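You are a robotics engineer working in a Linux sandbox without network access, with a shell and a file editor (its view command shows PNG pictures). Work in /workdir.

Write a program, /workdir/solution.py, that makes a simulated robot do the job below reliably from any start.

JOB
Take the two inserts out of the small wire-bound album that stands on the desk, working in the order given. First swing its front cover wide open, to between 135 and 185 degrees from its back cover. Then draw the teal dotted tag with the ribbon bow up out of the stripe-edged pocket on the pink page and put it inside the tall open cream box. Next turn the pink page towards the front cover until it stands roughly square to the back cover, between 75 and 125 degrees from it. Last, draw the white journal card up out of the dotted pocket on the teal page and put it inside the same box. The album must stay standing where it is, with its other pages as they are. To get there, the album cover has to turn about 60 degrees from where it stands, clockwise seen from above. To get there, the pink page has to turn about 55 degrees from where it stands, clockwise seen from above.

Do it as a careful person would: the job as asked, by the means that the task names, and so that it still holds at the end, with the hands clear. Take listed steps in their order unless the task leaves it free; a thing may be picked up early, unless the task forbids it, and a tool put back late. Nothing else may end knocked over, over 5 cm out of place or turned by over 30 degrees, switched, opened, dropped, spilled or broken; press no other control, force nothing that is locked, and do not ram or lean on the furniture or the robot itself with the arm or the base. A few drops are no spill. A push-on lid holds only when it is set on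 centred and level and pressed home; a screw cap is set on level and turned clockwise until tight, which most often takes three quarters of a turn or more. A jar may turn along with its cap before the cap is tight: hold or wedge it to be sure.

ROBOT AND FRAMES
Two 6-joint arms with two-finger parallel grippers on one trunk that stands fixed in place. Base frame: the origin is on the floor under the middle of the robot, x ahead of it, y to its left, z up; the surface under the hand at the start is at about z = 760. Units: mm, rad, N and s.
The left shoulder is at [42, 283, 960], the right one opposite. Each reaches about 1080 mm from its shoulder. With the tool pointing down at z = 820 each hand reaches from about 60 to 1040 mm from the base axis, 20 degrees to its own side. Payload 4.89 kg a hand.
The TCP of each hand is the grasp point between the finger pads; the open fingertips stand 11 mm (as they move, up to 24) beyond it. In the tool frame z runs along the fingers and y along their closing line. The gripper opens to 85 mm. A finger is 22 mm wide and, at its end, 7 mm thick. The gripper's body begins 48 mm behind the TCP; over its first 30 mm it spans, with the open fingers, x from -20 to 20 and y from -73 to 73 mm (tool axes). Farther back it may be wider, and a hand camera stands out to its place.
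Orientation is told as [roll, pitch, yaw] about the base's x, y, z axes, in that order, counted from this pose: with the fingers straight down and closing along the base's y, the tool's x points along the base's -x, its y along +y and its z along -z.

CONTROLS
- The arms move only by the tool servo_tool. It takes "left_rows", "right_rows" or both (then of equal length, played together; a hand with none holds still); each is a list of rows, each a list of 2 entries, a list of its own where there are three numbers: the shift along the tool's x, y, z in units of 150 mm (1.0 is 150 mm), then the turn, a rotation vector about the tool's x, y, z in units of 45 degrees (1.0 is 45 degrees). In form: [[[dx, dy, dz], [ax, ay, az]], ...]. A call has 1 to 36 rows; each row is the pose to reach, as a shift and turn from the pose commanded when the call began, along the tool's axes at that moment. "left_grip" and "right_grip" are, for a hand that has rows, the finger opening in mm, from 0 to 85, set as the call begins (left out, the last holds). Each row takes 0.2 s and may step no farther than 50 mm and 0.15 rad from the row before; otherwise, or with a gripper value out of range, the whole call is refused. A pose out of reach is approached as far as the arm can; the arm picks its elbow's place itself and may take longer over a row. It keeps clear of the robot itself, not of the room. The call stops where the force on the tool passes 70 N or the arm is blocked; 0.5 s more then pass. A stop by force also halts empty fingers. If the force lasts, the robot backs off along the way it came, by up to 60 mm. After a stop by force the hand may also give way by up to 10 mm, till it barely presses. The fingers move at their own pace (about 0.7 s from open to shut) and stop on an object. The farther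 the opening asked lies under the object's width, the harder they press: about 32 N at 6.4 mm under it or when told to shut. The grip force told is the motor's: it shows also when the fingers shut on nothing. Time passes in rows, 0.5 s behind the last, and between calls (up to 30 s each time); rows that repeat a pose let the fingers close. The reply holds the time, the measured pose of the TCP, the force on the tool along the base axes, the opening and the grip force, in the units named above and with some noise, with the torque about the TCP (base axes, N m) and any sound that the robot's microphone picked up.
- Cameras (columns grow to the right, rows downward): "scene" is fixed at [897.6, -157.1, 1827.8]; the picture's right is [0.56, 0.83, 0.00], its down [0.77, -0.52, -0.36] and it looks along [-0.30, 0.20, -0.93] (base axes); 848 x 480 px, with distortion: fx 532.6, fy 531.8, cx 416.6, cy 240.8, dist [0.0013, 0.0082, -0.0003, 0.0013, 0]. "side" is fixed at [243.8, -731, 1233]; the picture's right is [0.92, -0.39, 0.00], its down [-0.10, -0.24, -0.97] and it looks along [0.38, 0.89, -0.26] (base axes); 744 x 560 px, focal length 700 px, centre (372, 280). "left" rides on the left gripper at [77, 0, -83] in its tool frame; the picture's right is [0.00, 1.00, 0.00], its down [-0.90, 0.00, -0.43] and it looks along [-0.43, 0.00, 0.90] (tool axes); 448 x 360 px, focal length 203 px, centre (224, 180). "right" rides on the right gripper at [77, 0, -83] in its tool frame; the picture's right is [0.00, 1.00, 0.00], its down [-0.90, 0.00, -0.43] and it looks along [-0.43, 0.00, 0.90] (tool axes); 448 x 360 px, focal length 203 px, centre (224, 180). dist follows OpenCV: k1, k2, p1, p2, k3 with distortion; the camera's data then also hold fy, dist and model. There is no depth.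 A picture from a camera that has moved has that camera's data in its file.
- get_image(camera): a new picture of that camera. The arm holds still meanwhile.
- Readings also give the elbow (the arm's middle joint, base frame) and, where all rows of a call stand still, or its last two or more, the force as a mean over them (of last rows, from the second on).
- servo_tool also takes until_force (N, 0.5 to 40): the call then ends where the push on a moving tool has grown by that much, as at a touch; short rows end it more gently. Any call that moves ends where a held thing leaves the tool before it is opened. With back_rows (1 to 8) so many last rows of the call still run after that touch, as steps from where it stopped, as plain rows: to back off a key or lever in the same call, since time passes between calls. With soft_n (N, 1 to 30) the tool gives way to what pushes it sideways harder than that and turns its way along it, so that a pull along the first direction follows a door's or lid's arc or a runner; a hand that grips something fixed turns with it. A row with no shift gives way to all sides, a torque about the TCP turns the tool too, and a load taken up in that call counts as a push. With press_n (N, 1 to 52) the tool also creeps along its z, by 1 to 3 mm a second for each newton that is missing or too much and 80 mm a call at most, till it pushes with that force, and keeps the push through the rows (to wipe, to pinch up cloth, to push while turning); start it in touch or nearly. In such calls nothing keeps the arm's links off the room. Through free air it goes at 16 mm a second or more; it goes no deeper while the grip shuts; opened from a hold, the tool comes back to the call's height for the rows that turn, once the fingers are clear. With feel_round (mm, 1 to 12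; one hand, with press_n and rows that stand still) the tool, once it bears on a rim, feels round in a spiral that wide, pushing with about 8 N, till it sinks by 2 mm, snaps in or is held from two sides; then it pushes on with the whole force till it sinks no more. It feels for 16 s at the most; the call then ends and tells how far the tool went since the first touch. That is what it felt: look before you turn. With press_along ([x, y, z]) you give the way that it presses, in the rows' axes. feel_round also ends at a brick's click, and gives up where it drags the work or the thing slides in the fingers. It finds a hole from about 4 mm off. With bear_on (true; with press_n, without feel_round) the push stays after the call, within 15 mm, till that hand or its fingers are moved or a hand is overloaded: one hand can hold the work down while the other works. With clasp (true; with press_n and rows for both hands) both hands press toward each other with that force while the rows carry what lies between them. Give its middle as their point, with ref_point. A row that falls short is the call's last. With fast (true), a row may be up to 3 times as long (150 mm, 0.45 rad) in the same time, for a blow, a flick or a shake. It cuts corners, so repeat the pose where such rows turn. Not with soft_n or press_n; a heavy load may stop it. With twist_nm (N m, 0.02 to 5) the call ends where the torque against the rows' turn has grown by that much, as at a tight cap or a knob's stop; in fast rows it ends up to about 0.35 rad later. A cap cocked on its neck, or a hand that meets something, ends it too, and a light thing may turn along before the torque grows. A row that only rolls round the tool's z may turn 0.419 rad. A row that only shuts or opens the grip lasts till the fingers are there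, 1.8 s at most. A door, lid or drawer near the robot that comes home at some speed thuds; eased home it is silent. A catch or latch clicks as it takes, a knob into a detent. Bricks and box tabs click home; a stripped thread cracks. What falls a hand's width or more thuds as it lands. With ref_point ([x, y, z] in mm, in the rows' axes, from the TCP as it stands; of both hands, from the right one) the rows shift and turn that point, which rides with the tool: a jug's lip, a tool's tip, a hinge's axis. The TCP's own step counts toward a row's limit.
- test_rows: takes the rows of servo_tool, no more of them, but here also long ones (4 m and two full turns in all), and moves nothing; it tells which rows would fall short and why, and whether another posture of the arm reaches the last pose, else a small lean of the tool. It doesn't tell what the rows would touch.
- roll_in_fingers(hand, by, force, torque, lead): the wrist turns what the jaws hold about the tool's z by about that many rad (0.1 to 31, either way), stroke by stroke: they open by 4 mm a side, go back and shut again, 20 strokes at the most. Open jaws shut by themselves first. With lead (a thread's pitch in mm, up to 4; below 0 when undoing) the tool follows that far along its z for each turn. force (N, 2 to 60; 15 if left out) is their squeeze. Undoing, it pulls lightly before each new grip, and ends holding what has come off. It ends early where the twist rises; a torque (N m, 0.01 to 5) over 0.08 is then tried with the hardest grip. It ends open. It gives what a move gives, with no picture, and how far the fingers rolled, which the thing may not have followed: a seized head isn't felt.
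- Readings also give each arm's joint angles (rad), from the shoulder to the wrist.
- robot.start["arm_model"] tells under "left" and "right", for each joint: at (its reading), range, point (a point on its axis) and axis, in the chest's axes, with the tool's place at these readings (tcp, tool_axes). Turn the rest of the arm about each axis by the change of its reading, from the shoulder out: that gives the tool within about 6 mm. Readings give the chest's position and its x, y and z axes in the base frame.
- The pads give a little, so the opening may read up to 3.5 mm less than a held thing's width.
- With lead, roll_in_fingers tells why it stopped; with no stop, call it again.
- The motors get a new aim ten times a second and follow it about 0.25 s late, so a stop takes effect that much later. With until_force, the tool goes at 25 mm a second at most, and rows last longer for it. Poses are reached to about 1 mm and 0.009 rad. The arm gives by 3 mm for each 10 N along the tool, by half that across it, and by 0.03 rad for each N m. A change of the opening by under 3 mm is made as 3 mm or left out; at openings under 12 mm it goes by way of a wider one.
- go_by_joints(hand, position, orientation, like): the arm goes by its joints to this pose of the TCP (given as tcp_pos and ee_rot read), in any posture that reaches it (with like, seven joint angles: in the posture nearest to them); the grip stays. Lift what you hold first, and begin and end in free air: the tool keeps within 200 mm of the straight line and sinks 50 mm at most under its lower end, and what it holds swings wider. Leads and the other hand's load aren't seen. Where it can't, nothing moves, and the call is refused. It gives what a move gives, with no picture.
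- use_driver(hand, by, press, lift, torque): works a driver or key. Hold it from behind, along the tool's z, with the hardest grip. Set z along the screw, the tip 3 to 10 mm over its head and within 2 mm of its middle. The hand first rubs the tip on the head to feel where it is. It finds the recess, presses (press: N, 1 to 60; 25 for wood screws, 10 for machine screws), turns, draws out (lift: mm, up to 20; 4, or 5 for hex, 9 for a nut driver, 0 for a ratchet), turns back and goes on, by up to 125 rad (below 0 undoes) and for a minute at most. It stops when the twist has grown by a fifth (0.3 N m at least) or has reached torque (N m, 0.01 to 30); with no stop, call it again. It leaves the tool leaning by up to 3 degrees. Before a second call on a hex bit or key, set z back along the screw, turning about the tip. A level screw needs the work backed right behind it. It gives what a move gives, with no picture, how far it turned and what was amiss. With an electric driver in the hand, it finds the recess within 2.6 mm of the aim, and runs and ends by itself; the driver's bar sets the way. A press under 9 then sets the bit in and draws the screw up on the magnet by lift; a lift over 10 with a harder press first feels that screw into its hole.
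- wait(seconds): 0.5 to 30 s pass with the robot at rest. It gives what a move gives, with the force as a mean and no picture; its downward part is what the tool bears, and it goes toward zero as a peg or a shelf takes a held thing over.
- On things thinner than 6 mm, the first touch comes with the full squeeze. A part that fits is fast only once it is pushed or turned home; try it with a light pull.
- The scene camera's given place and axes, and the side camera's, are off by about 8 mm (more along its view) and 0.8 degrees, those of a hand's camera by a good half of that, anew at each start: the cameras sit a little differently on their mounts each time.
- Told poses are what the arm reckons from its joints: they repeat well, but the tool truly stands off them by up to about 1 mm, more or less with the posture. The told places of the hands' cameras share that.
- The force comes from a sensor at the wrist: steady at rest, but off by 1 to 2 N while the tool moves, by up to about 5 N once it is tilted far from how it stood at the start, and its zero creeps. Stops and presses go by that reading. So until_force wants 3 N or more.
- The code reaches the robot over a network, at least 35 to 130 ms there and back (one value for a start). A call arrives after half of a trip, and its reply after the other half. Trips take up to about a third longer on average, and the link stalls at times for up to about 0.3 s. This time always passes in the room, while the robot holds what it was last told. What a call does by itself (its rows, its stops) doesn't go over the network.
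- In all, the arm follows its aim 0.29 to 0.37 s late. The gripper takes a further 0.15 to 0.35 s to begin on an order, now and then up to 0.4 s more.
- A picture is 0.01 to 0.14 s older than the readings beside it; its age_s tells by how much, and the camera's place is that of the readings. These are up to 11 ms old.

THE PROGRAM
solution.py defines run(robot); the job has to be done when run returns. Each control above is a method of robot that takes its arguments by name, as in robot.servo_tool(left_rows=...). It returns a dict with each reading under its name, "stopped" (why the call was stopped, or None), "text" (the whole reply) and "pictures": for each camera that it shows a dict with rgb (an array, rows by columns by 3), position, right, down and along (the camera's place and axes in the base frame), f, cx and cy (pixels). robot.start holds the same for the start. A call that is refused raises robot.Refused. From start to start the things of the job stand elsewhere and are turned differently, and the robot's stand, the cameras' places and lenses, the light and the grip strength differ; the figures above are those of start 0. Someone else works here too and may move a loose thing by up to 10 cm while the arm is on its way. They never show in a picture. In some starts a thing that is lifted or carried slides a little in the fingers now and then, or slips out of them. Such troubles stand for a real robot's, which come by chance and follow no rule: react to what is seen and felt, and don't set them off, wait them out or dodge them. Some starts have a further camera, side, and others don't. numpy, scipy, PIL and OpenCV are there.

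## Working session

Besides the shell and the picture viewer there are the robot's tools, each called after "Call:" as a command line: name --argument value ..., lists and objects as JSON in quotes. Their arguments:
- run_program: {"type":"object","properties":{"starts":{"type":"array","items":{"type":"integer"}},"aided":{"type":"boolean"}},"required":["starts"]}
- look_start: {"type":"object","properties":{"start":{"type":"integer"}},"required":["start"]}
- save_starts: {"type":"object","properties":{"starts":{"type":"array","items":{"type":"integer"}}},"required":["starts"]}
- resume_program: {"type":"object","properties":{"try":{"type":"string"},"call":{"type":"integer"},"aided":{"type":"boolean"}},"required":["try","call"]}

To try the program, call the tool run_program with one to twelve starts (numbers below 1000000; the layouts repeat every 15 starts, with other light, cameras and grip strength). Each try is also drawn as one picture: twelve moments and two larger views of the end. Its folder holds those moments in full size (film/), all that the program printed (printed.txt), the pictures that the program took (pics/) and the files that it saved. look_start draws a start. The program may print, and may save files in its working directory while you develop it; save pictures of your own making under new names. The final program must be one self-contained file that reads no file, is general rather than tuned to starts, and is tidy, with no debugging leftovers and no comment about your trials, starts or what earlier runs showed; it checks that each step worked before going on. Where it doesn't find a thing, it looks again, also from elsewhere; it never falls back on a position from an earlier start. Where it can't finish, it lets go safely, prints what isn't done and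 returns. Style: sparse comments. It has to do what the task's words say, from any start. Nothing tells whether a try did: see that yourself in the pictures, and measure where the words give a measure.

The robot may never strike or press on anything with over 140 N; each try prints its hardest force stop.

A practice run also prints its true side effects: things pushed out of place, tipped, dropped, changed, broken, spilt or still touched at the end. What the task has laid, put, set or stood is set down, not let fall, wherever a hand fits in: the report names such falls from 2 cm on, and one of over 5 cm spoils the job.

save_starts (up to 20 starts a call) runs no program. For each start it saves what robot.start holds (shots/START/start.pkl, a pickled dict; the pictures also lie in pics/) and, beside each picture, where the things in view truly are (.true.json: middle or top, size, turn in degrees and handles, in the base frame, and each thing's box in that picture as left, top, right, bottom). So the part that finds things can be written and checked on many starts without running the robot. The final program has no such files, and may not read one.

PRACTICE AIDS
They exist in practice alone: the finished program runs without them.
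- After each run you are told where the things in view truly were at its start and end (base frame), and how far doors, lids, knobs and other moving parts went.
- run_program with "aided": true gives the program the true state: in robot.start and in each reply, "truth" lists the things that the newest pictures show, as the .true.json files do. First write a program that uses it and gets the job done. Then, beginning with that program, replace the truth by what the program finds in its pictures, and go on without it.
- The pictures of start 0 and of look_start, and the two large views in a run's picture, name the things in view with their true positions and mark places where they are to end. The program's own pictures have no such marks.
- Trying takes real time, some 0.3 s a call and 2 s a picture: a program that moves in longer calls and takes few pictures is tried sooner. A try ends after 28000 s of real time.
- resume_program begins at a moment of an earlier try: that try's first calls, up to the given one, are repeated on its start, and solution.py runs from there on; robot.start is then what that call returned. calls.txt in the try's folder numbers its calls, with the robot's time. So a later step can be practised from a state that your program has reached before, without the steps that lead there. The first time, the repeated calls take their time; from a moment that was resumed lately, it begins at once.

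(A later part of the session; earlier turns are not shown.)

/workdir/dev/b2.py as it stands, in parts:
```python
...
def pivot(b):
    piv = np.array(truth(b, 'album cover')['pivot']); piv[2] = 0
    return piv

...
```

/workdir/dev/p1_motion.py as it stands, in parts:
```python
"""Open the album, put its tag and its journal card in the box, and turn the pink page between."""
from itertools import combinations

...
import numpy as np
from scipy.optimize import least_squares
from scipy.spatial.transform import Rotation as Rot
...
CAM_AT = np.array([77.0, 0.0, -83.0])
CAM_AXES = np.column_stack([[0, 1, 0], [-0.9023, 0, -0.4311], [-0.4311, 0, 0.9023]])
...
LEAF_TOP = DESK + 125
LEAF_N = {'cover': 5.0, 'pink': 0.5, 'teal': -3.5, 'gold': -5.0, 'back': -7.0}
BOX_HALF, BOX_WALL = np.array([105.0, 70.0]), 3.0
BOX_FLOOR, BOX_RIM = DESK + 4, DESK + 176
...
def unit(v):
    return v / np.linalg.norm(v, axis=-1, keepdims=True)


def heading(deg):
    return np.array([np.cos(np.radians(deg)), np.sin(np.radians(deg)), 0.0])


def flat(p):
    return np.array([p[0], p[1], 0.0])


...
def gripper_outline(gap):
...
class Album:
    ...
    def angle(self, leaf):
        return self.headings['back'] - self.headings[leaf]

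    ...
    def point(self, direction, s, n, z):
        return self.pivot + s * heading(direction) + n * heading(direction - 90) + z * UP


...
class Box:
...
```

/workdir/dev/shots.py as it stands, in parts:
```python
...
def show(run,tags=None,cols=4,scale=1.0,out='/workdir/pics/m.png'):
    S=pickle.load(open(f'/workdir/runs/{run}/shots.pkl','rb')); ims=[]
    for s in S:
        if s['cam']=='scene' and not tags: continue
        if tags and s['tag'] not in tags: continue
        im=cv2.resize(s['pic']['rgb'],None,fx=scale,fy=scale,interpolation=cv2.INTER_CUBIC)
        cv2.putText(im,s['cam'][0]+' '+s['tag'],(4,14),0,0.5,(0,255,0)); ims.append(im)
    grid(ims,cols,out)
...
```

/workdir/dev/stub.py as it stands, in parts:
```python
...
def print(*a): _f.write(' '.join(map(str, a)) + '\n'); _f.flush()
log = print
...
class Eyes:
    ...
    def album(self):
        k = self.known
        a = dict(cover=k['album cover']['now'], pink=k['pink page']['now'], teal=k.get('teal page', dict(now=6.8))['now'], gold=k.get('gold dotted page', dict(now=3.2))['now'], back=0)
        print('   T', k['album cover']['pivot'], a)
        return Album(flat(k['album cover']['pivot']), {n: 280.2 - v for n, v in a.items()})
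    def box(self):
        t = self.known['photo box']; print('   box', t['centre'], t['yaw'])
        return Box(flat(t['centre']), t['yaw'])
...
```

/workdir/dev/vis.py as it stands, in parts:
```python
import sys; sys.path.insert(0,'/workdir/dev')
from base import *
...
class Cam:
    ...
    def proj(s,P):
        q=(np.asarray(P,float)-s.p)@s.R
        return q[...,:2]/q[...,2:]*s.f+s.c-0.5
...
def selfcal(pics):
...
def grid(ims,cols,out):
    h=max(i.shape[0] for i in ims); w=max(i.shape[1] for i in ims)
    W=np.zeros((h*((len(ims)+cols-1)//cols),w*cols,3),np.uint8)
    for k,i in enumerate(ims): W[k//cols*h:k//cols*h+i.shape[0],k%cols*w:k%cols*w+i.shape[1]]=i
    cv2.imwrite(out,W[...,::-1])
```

View /workdir/pics/m.png

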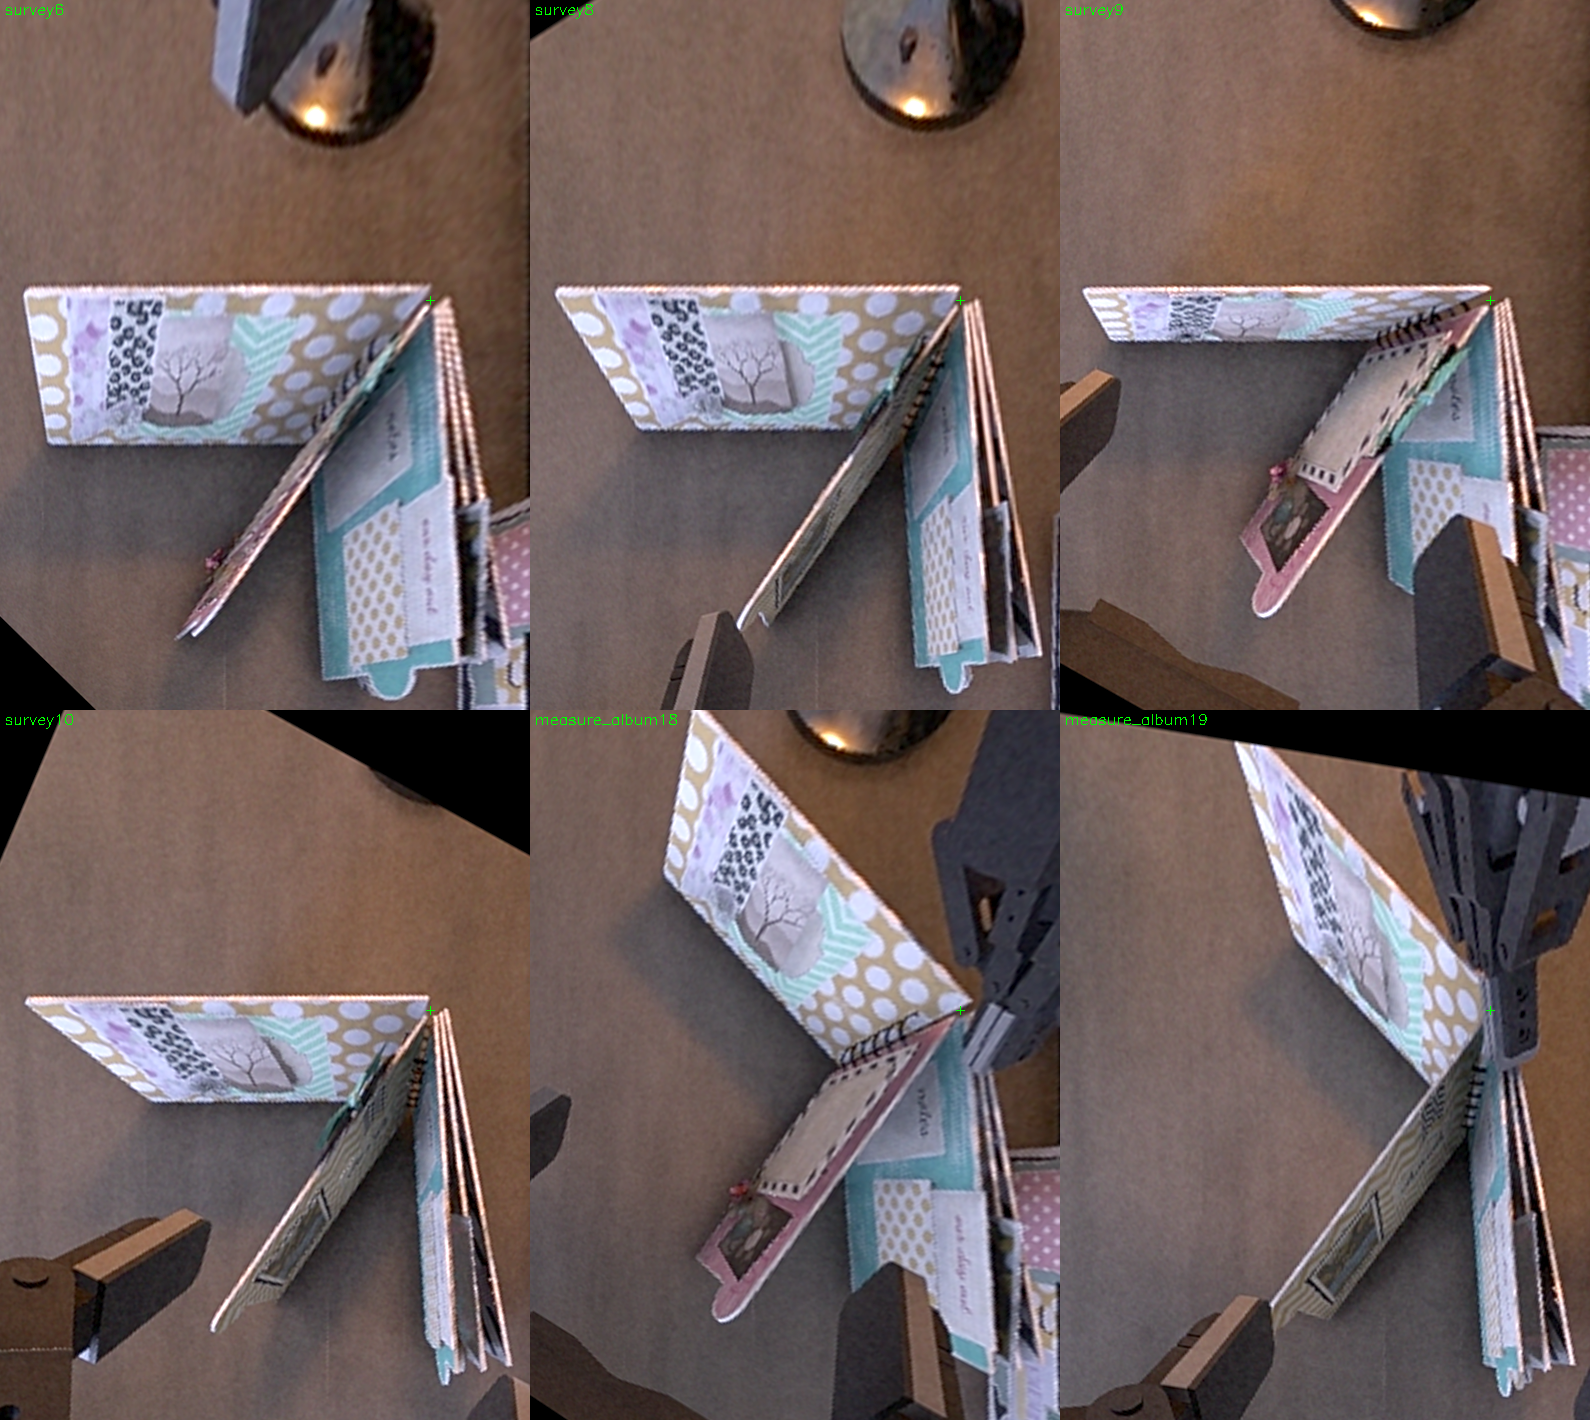

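```bash
cd /workdir && cat > dev/t8.py <<'E'
import sys,pickle; sys.path.insert(0,'/workdir/dev')
from vis import *
import io,contextlib
ims=[]
for arg in sys.argv[1:]:
    run,tags=arg.split(':')
    S=pickle.load(open(f'/workdir/runs/{run}/shots.pkl','rb'))
    R=[s for s in S if s['cam']=='right']
    with contextlib.redirect_stdout(io.StringIO()): d=selfcal([s['pic'] for s in R[:8]])
    for i in map(int,tags.split(',')):
        s=R[i]; piv=np.array(s['known']['album cover']['pivot'],float)
        k=1.5
        X,Y=np.meshgrid(np.arange(-210,50,1/k),np.arange(60,-200,-1/k))
        P=np.stack([X+piv[0],Y+piv[1],0*X+885],-1)
        uv=Cam(s['pic'],d).proj(P).astype(np.float32)
        im=cv2.remap(s['pic']['rgb'],uv[...,0],uv[...,1],cv2.INTER_CUBIC)
        im=(255*np.clip(im/np.percentile(im,99.5),0,1)**0.8).astype(np.uint8)
        cv2.drawMarker(im,(int(210*k),int(60*k)),(0,255,0),0,8)
        cv2.putText(im,run+s['tag'][:4]+str(i),(4,14),0,0.5,(0,255,0)); ims.append(im)
grid(ims,4,'/workdir/pics/m.png')
E
python3 dev/t8.py 026_start4:7,18 026_start6:7,18 020_start9:4,16 019_start10:4,16 019_start8:4,16 020_start3:4,16
```

```text
(no output)
```

View /workdir/pics/m.png

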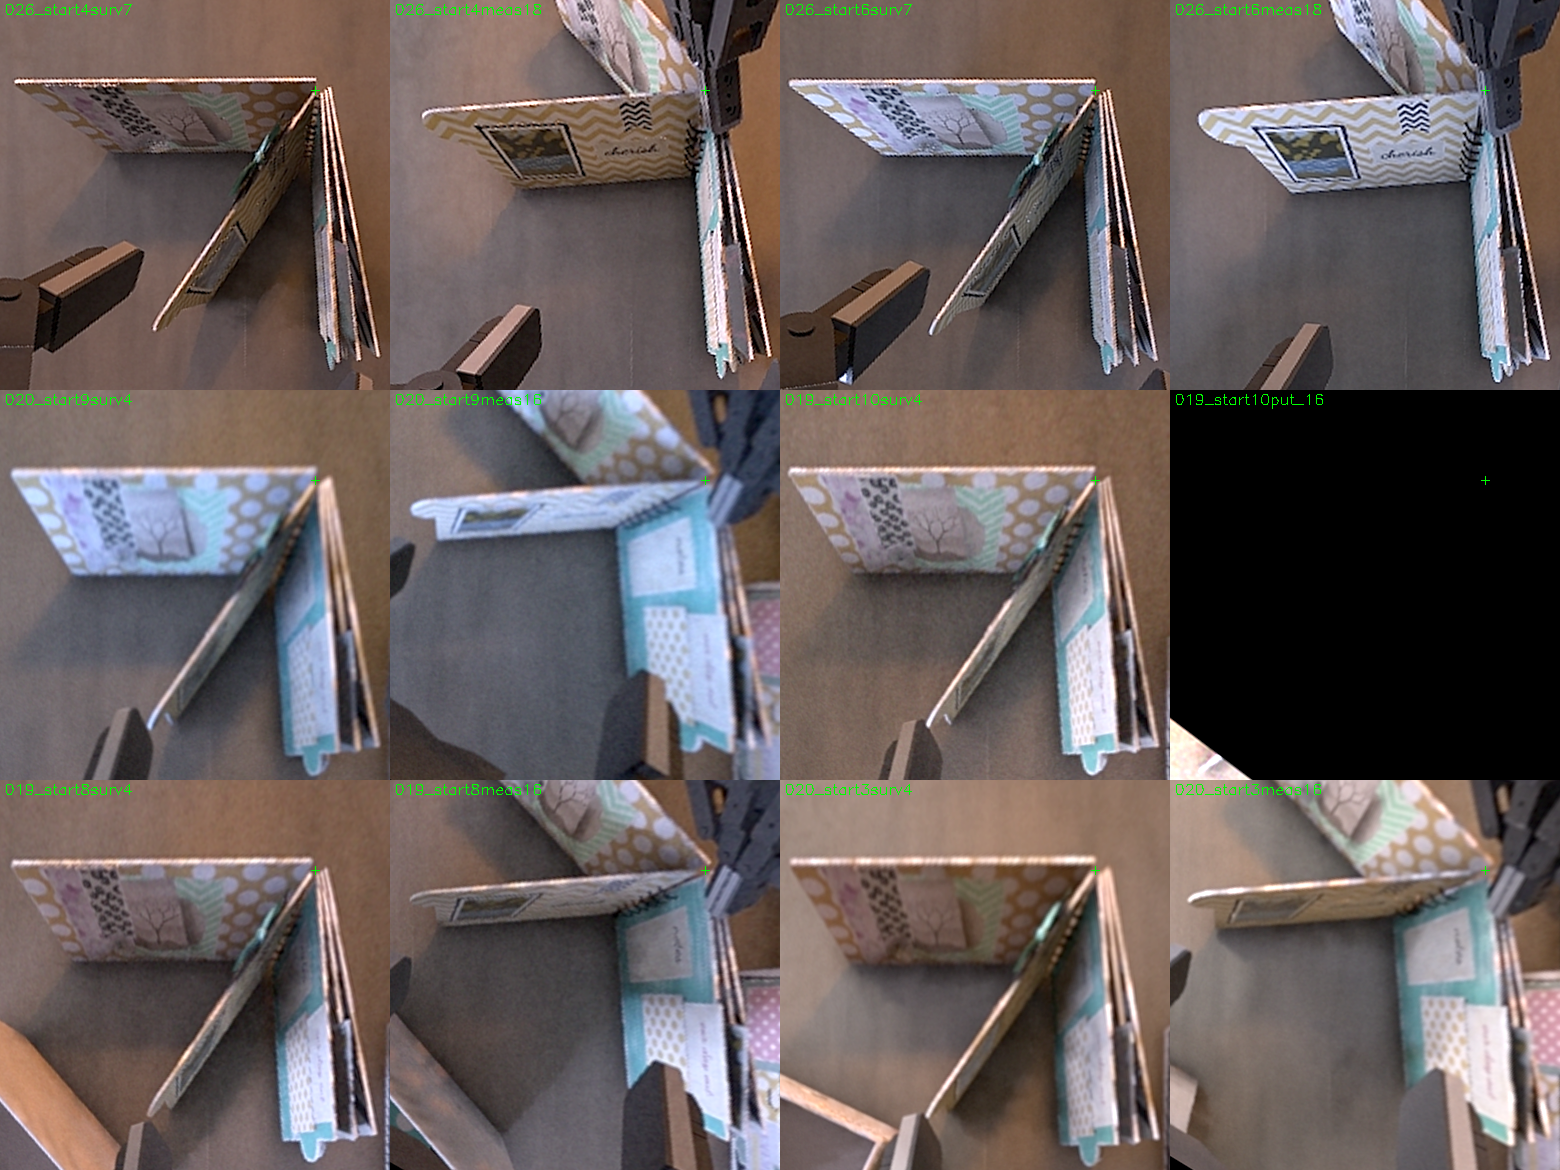

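```bash
cd /workdir && cat > dev/t9.py <<'E'
import sys,pickle; sys.path.insert(0,'/workdir/dev')
from vis import *
import io,contextlib
ims=[]
for run in sys.argv[1:]:
    S=pickle.load(open(f'/workdir/runs/{run}/shots.pkl','rb'))
    R=[s for s in S if s['cam']=='right']
    with contextlib.redirect_stdout(io.StringIO()): d=selfcal([s['pic'] for s in R[:8]])
    B=[i for i,s in enumerate(R) if s['tag'].startswith('put_')]
    for i in [0,1,2,B[0],B[2]]:
        s=R[i]; t=R[max(i,1)]['known']['photo box']
        k=0.9
        X,Y=np.meshgrid(np.arange(-160,160,1/k),np.arange(130,-130,-1/k))
        P=np.array([*t['centre'][:2],936])+X[...,None]*heading(t['yaw'])+Y[...,None]*heading(t['yaw']+90)
        uv=Cam(s['pic'],d).proj(P).astype(np.float32)
        im=cv2.remap(s['pic']['rgb'],uv[...,0],uv[...,1],cv2.INTER_CUBIC)
        im=(255*np.clip(im/max(1,np.percentile(im,99.5)),0,1)**0.8).astype(np.uint8)
        for a in (-1,1):
            for b in (-1,1): cv2.drawMarker(im,(int((160+105*a)*k),int((130+70*b)*k)),(0,255,0),0,5)
        cv2.putText(im,run+s['tag'][:4]+str(i),(4,14),0,0.4,(0,255,0)); ims.append(im)
grid(ims,5,'/workdir/pics/m.png')
E
python3 dev/t9.py 026_start14 026_start4 026_start6 020_start9 019_start8 019_start10
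```

```text
(no output)
```

View /workdir/pics/m.png

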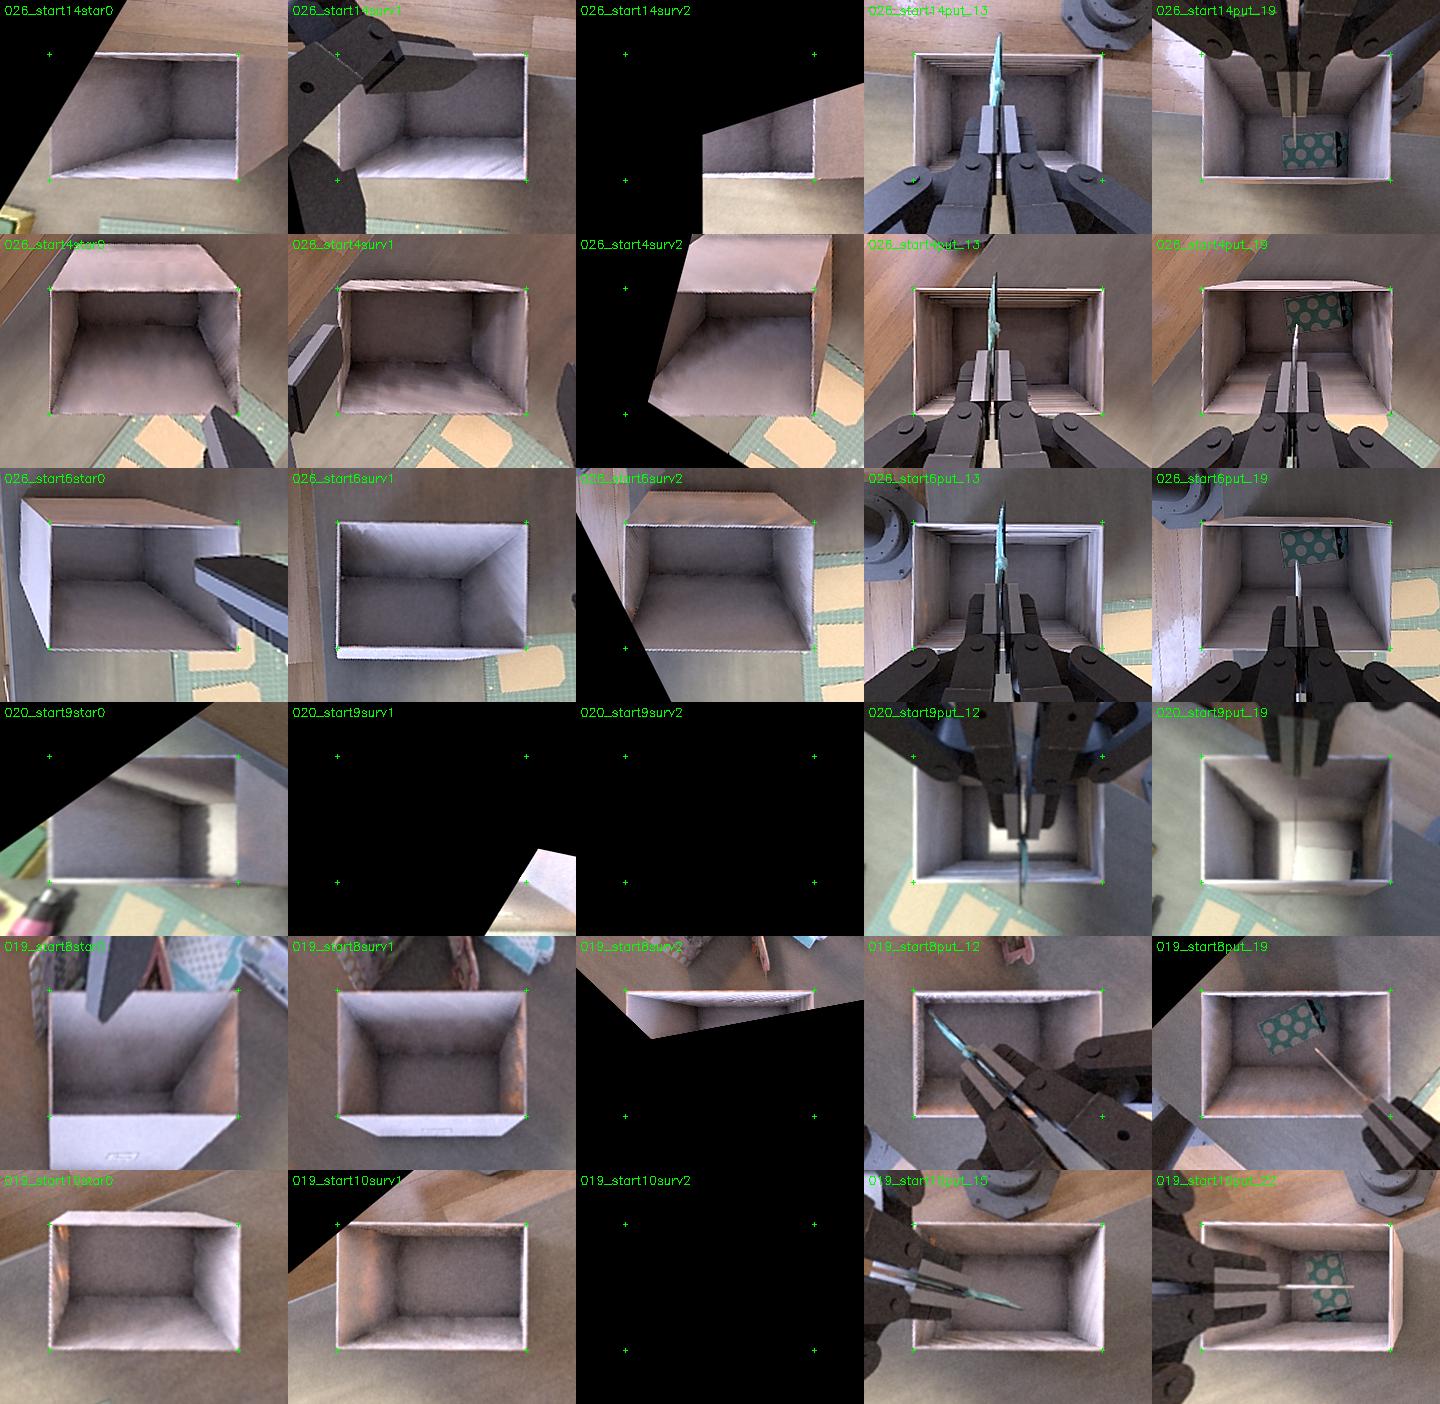

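```bash
cd /workdir && cat > dev/p2_eyes.py <<'E'


class Shot:
    """A picture of the right hand's camera."""

    def __init__(self, picture, gap):
        self.rgb, self.f = picture['rgb'], picture['f']
        self.centre = np.array([picture['cx'], picture['cy']]) - 0.5
        self.told = np.array(picture['position'], float)
        self.axes = Rot.from_matrix(np.column_stack([picture[k] for k in ('right', 'down', 'along')])).as_matrix()
        self.clear = np.full(self.rgb.shape[:2], 255, np.uint8)
        outline = gripper_outline(gap)
        for side in (-1, 1):
            finger = outline[(side * outline[:, 1] > 0) & (outline[:, 2] > -70)]
            inner = np.column_stack([finger[:, 0], np.where(finger[:, 2] > -45, side * (gap / 2 - 3), 0), finger[:, 2]])
            for part in (finger[:, 2] > -45, finger[:, 2] < -35):
                pixels = self.pixels((np.vstack([finger[part], inner[part]]) - CAM_AT) @ CAM_AXES)
                cv2.fillConvexPoly(self.clear, cv2.convexHull(pixels.astype(np.int32)), 0)

    def pixels(self, points):
        return points[..., :2] / np.maximum(points[..., 2:], 1) * self.f + self.centre

    def pose(self, mount):
        return self.told + self.axes @ mount[:3], self.axes @ Rot.from_rotvec(mount[3:]).as_matrix()

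    @cached_property
    def features(self):
        grey = cv2.createCLAHE(2.0, (4, 4)).apply(cv2.cvtColor(self.rgb, cv2.COLOR_RGB2GRAY))
        sift = cv2.SIFT_create(1200, contrastThreshold=0.02, enable_precise_upscale=True)
        keys, looks = sift.detectAndCompute(grey, self.clear)
        if len(keys) < 2:
            return np.zeros((0, 3)), np.zeros((0, 128), np.float32)
        spots = (np.array([k.pt for k in keys]) - self.centre) / self.f
        return unit(np.column_stack([spots, np.ones(len(keys))])), np.sqrt(looks / looks.sum(1, keepdims=True))


def fit_mount(shots):
    """How the camera really sits on the hand: the shift and turn that make matching rays meet."""
    def misses(mount, pairs):
        poses, out = [shot.pose(mount) for shot in shots], []
        for i, j, a, b in pairs:
            base, a, b = unit(poses[j][0] - poses[i][0]), a @ poses[i][1].T, b @ poses[j][1].T
            na, nb = np.cross(base, a), np.cross(base, b)
            out.append((na * b).sum(1) / np.sqrt((na ** 2 + nb ** 2).sum(1)) * shots[i].f)
        return np.concatenate(out)

    pairs = []
    for i, j in combinations(range(len(shots)), 2):
        (rays_a, looks_a), (rays_b, looks_b) = shots[i].features, shots[j].features
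        if len(rays_a) and len(rays_b) and np.linalg.norm(shots[i].told - shots[j].told) > 30:
            matches = cv2.BFMatcher().knnMatch(looks_a, looks_b, k=2)
            index = np.array([(m.queryIdx, m.trainIdx) for m, n in matches if m.distance < 0.75 * n.distance], int)
            a, b = rays_a[index.reshape(-1, 2)[:, 0]], rays_b[index.reshape(-1, 2)[:, 1]]
            near = np.abs(misses(np.zeros(6), [(i, j, a, b)])) < 8
            if near.sum() > 5:
                pairs.append((i, j, a[near], b[near]))
    x, spread = np.zeros(6), np.array([3, 3, 3, 0.006, 0.006, 0.006])
    for width in (3, 1, 0.4) if pairs else ():
        def residuals(x):
            miss = misses(x * spread, pairs)
            return np.append(np.sign(miss) * np.sqrt(np.log1p((miss / width) ** 2)), x)
        x = least_squares(residuals, x).x
    return x * spread


class Plan:
    """Pictures laid on a level plane, telling how well they show a straight edge at that height."""

    def __init__(self, shots, mount, z, centre, reach, blur, steps):
        self.step, self.corner = blur / 1.5, np.array(centre[:2]) - reach
        x, y = (np.arange(0, 2 * r, self.step) for r in np.broadcast_to(reach, 2))
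        points = np.dstack(np.meshgrid(x + self.corner[0], y + self.corner[1]) + (np.full((len(y), len(x)), z),))
        self.steps, self.layers, self.maps = steps, [], {}
        for shot in shots:
            at, axes = shot.pose(mount)
            pixels = shot.pixels((points - at) @ axes).astype(np.float32)
            image = np.log(cv2.remap(shot.rgb.astype(np.float32), pixels, None, cv2.INTER_LINEAR) + 12)
            seen = cv2.erode(cv2.remap(shot.clear, pixels, None, cv2.INTER_NEAREST), np.ones((7, 7))) > 0
            gy, gx = np.gradient(cv2.GaussianBlur(image, None, 1.5), axis=(0, 1))
            (xy, xx), (yy, _) = (np.gradient(g @ np.float32([0.6, 0.3, 0.1]), axis=(0, 1)) for g in (gx, gy))
            self.layers.append((seen, gx, gy, xx, xy, yy))

    def evidence(self, direction):
        key = round(direction / 10) % 18
        if key not in self.maps:
            c, s, _ = heading(10 * key).tolist()
            total = count = 0
            for seen, gx, gy, xx, xy, yy in self.layers:
                ridge = 2 * c * s * xy - s * s * xx - c * c * yy - abs(2 * c * s * xy + c * c * xx + s * s * yy)
                strength = np.maximum(ridge, 0) / 0.05
                if self.steps:
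                    step = np.linalg.norm(c * gy - s * gx, axis=2) - np.linalg.norm(c * gx + s * gy, axis=2)
                    strength += np.maximum(step, 0) / 0.15
                total, count = total + seen * strength / (1 + strength), count + seen
            self.maps[key] = ((total + 0.05) / (count + 0.5)).astype(np.float32)
        return self.maps[key]

    def support(self, origins, direction, span, offset):
        """The mean evidence on a stretch of line that is placed from each of the origins."""
        line = np.linspace(*span, int((span[1] - span[0]) / self.step / 4))[:, None] * heading(direction)
        line = (line + offset * heading(direction - 90))[:, :2] - self.corner
        spots = np.float32(origins / self.step)[:, None] + np.float32(line / self.step)
        return cv2.remap(self.evidence(direction), spots, None, cv2.INTER_LINEAR).mean(1)


def lattice(centre, reach, step):
    x, y = (np.arange(-r, r + step / 2, step) for r in np.broadcast_to(reach, 2))
    return np.dstack(np.meshgrid(x, y)).reshape(-1, 2) + centre[:2]
E
cat > dev/lab.py <<'E'
import sys,pickle,time,glob,os
from functools import cached_property
exec(open('/workdir/dev/p1_motion.py').read()); exec(open('/workdir/dev/p2_eyes.py').read())
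np.set_printoptions(suppress=True,linewidth=200,precision=2)
def load(run):
    S=[s for s in pickle.load(open(f'/workdir/runs/{run}/shots.pkl','rb')) if s['cam']=='right']
    for s in S: s['shot']=Shot(s['pic'],s['state']['right_finger_gap'])
    if 'known' not in S[0] and 'known' in S[1]: S[0]['known']=S[1]['known']
    return S
def grid(ims,cols,out='/workdir/pics/m.png'):
    ims=[np.dstack([i]*3) if i.ndim==2 else i for i in ims]
    h=max(i.shape[0] for i in ims); w=max(i.shape[1] for i in ims)
    W=np.zeros((h*((len(ims)+cols-1)//cols),w*cols,3),np.uint8)
    for k,i in enumerate(ims): W[k//cols*h:k//cols*h+i.shape[0],k%cols*w:k%cols*w+i.shape[1]]=i
    cv2.imwrite(out,W[...,::-1])
def truth(s):
    k=s['known']
    a=dict(cover=k['album cover']['now'], pink=k['pink page']['now'], teal=k.get('teal page', dict(now=6.8))['now'], gold=k.get('gold dotted page', dict(now=3.2))['now'], back=0)
    return Album(flat(k['album cover']['pivot']), {n: 280.2 - v for n, v in a.items()})
RUNS=['026_start14','026_start4','026_start6','020_start9','020_start3','019_start8','019_start10']
E
cat > dev/t10.py <<'E'
exec(open('/workdir/dev/lab.py').read())
prof={}
for run in RUNS:
    S=load(run); V=[s for s in S if s['tag'].startswith(('start','survey'))]
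    t=time.time(); m=fit_mount([s['shot'] for s in V]); t=time.time()-t
    m2=fit_mount([s['shot'] for s in V[:3]])
    A=truth(V[-1])
    P=Plan([s['shot'] for s in V[-5:]],m,885,A.pivot,225,1.2,False)
    out=[]
    for leaf in A.headings:
        for span in ((15,85),(100,175)):
            ns=np.arange(LEAF_N[leaf]-3,LEAF_N[leaf]+3.1,.25)
            v=[P.support(A.pivot[None,:2],A.headings[leaf],span,n)[0] for n in ns]
            out.append(f'{leaf[0]} {ns[np.argmax(v)]:.1f}/{max(v):.2f}')
    print(run,m*[1,1,1,1e3,1e3,1e3],'3v',(m2*[1,1,1,1e3,1e3,1e3]).round(1),f'{t:.1f}s\n    ',' '.join(out))
ims=[]
for s in (S[0],S[4],[s for s in S if s['tag'].startswith('put')][0]):
    im=s['shot'].rgb.copy(); im[s['shot'].clear==0,1]+=50; ims.append(im)
grid(ims,3)
E
python3 dev/t10.py
```

```text
026_start14 [-1.21  5.23  1.42 -5.89 -5.47  2.35] 3v [-2.8  1.5  0.3 -7.1 -3.2 -0.9] 0.4s
     c 6.2/0.56 c 6.0/0.52 p -0.5/0.37 p 0.0/0.66 t -2.5/0.59 t -2.5/0.40 g -5.2/0.54 g -5.8/0.37 b -8.0/0.62 b -7.8/0.51
026_start4 [ 3.42 -3.12 -8.77 -5.01  3.39  0.42] 3v [ 1.3 -1.2  0.  -0.   3.4  1.6] 0.3s
     c 7.2/0.65 c 6.8/0.63 p -1.2/0.43 p -1.0/0.70 t -4.0/0.65 t -4.0/0.35 g -7.0/0.60 g -7.2/0.35 b -9.8/0.63 b -10.0/0.55
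026_start6 [ -3.09  -0.44  -5.04   5.03 -12.76  -0.56] 3v [ -4.1  -0.5   0.2   4.1 -10.1  -2.4] 0.3s
     c 6.2/0.60 c 6.0/0.58 p -1.2/0.43 p -0.8/0.69 t -3.2/0.64 t -2.8/0.35 g -6.0/0.59 g -6.2/0.37 b -9.0/0.66 b -8.5/0.56
020_start9 [ 2.15  2.92 -8.65 -0.44  3.91 -5.58] 3v [ 2.7 -1.1 -4.1 -1.1  6.8 -5.1] 0.4s
     c 6.5/0.43 c 6.5/0.42 p -1.2/0.25 p -1.0/0.57 t -3.0/0.40 t -4.8/0.39 g -6.2/0.28 g -8.0/0.30 b -9.5/0.41 b -9.2/0.43
020_start3 [-3.01 -0.08 -2.41  8.82 -7.81 -2.12] 3v [-2.4 -0.   1.9  7.3 -2.3 -1.6] 0.4s
     c 6.2/0.52 c 6.0/0.51 p -1.0/0.27 p -0.8/0.58 t -2.8/0.47 t -4.0/0.32 g -5.8/0.31 g -7.0/0.28 b -9.0/0.40 b -8.5/0.40
019_start8 [ 1.23 -3.1  -2.5  -7.56 -1.54 -1.35] 3v [ 2.3  0.7 -1.9 -5.3  1.9 -0.1] 0.3s
     c 6.2/0.56 c 6.0/0.55 p 0.0/0.37 p 0.5/0.63 t -1.8/0.53 t -3.0/0.41 g -4.5/0.44 g -6.0/0.32 b -7.5/0.55 b -7.8/0.45
019_start10 [ -0.21   1.32  -6.13 -10.07   3.51   6.4 ] 3v [ 0.5  0.6  0.6 -2.1  0.9  2. ] 0.3s
     c 7.8/0.50 c 7.5/0.51 p -0.2/0.28 p 0.0/0.61 t -2.8/0.47 t -4.0/0.39 g -6.0/0.42 g -7.5/0.33 b -9.0/0.51 b -9.2/0.42
```

View /workdir/pics/m.png

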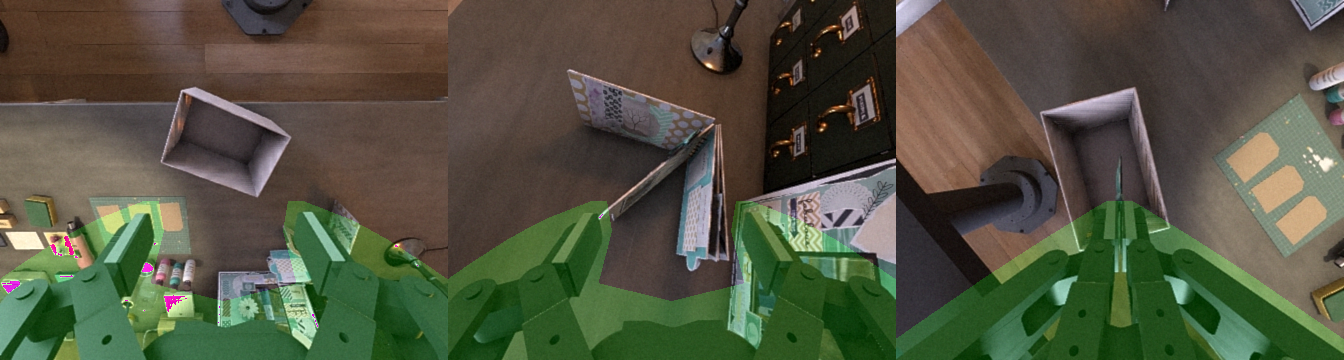

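```bash
cd /workdir && python3 - <<'E'
s=open('dev/p1_motion.py').read()
s=s.replace("LEAF_N = {'cover': 5.0, 'pink': 0.5, 'teal': -3.5, 'gold': -5.0, 'back': -7.0}","LEAF_N = {'cover': 6.3, 'pink': -0.6, 'teal': -3.0, 'gold': -6.0, 'back': -8.8}")
s=s.replace("from itertools import combinations","from functools import cached_property\nfrom itertools import combinations")
s=s.replace("from scipy.optimize","from scipy.ndimage import maximum_filter1d\nfrom scipy.optimize")
open('dev/p1_motion.py','w').write(s)
E
cat >> dev/p2_eyes.py <<'E'


def best_fan(plan, pivots, backs, angles):
    """The album whose top edges show best, among the pivots, the back cover's headings and the leaves' angle ranges."""
    step, total, fans = backs[1] - backs[0], 0, {}
    for leaf, (least, most) in {'back': (0, 0), **angles}.items():
        width = int((most - least) / step) + 1
        directions = backs[0] - most + step * np.arange(len(backs) + width - 1)
        seen = np.array([plan.support(pivots, d, (20, 178), LEAF_N[leaf]) for d in directions])
        total = total + np.log(maximum_filter1d(seen, width, axis=0)[width // 2:][:len(backs)])
        fans[leaf] = directions, seen, width
    i, j = np.unravel_index(np.argmax(total), total.shape)
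    found = {leaf: (seen[i:i + width, j].max(), directions[i + seen[i:i + width, j].argmax()])
             for leaf, (directions, seen, width) in fans.items()}
    return Album(flat(pivots[j]), {leaf: d for leaf, (_, d) in found.items()}), {leaf: v for leaf, (v, _) in found.items()}


def best_rim(plan, centres, yaws):
    half = BOX_HALF - BOX_WALL / 2
    score = np.array([np.prod([plan.support(centres, yaw + 90 * k, (-half[k], half[k]), side * half[1 - k])
                               for k in (0, 1) for side in (-1, 1)], axis=0) ** 0.25 for yaw in yaws])
    i, j = np.unravel_index(np.argmax(score), score.shape)
    return Box(flat(centres[j]), yaws[i]), score[i, j]


def around(value, spread, step):
    return value + np.arange(-spread, spread + step / 2, step)


def rough_album(shots, mount, centre, reach, backs, angles):
    plan = Plan(shots, mount, LEAF_TOP, centre, np.add(reach, 190), 3.5, False)
    return best_fan(plan, lattice(centre, reach, 5), backs, angles)


def fine_album(shots, mount, album):
    plan = Plan(shots, mount, LEAF_TOP, album.pivot, 200, 1.3, False)
    back = album.headings['back']
    angles = {leaf: album.angle(leaf) + np.array([-8, 8]) for leaf in ('cover', 'pink')}
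    album, _ = best_fan(plan, lattice(album.pivot, 9, 1.5), around(back, 7, 0.4), {**angles, 'teal': (5, 22), 'gold': (1.4, 4.2)})
    angles = {leaf: album.angle(leaf) + np.array([-0.9, 0.9]) for leaf in ('cover', 'pink', 'teal', 'gold')}
    return best_fan(plan, lattice(album.pivot, 1.6, 0.4), around(album.headings['back'], 0.9, 0.15), angles)


def find_box(shots, mount, centre, reach):
    plan = Plan(shots, mount, BOX_RIM, centre, np.add(reach, 130), 3.5, True)
    box, rough = best_rim(plan, lattice(centre, reach, 5), np.arange(0, 180, 3))
    plan = Plan(shots, mount, BOX_RIM, box.centre, 140, 1.5, True)
    return best_rim(plan, lattice(box.centre, 8, 1), around(box.yaw, 4, 0.5)) + (rough,)
E
cat > dev/t11.py <<'E'
exec(open('/workdir/dev/lab.py').read())
def aerr(A,T):
    e=[(A.point(A.headings[l],s,0,0)-T.point(T.headings[l],s,0,0))@heading(T.headings[l]-90) for l,s in (('pink',85),('teal',158))]
    return f"piv {(A.pivot-T.pivot)[:2].round(1)} hd {np.array([(A.headings[l]-T.headings[l]+180)%360-180 for l in ('cover','pink','teal','gold','back')]).round(1)} lat {np.round(e,1)}"
def berr(B,s):
    t=s['known']['photo box']; return f"{(B.centre[:2]-t['centre'][:2]).round(1)} {(B.yaw-t['yaw']+90)%180-90:.1f}"
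def q(v): return np.array(list(v.values())).round(2)
if __name__=='__main__':
  for run in sys.argv[1:] or RUNS:
    S=load(run); V=[s for s in S if s['tag'].startswith(('start','survey'))]
    W=[s['shot'] for s in V[:-5]]; T=truth(V[-1])
    m0=fit_mount(W); t=time.time()
    A,v=rough_album(W,m0,np.array([820,100]),(280,350),np.arange(0,360,2.),dict(cover=(85,120),pink=(30,60),teal=(7,7)))
    print(run,'rough',aerr(A,T),q(v),f'{time.time()-t:.1f}s'); t=time.time()
    B,b,r=find_box(W,m0,np.array([620,-180]),(260,520)); print('   box',berr(B,V[1]),f'{b:.2f} {r:.2f} {time.time()-t:.1f}s')
    m=fit_mount([s['shot'] for s in V]); t=time.time()
    C=[s['shot'] for s in V[-5:]]
    A,v=rough_album(C,m,T.pivot,40,around(283,20,1.5),dict(cover=(85,120),pink=(30,60),teal=(7,7)))
    A,v=fine_album(C,m,A); print('   fine',aerr(A,T),q(v),f'{time.time()-t:.1f}s')
    M=[s for s in S if s['tag'].startswith('measure')]
    for a,b in zip(M[::2],M[1::2]):
        T=truth(b); C=[a['shot'],b['shot']]; t=time.time()
        A,v=rough_album(C,m,T.pivot,15,around(280,6,1.5),dict(cover=(115,185),pink=(30,112),teal=(7,7)))
        A,v=fine_album(C,m,A); print('   meas',aerr(A,T),q(v),f'{time.time()-t:.1f}s')
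    for s in S:
        if s['tag'].startswith('put'):
            B,b,r=find_box([s['shot']],m,np.array(s['known']['photo box']['centre']),130); print('   put',berr(B,s),f'{b:.2f} {r:.2f}',end='')
    print()
E
python3 dev/t11.py
```

```text
Traceback (most recent call last):
  File "/workdir/dev/t11.py", line 14, in <module>
    print(run,'rough',aerr(A,T),q(v),f'{time.time()-t:.1f}s'); t=time.time()
                      ~~~~^^^^^
  File "/workdir/dev/t11.py", line 4, in aerr
    return f"piv {(A.pivot-T.pivot)[:2].round(1)} hd {np.array([(A.headings[l]-T.headings[l]+180)%360-180 for l in ('cover','pink','teal','gold','back')]).round(1)} lat {np.round(e,1)}"
                                                                 ~~~~~~~~~~^^^
KeyError: 'gold'
```

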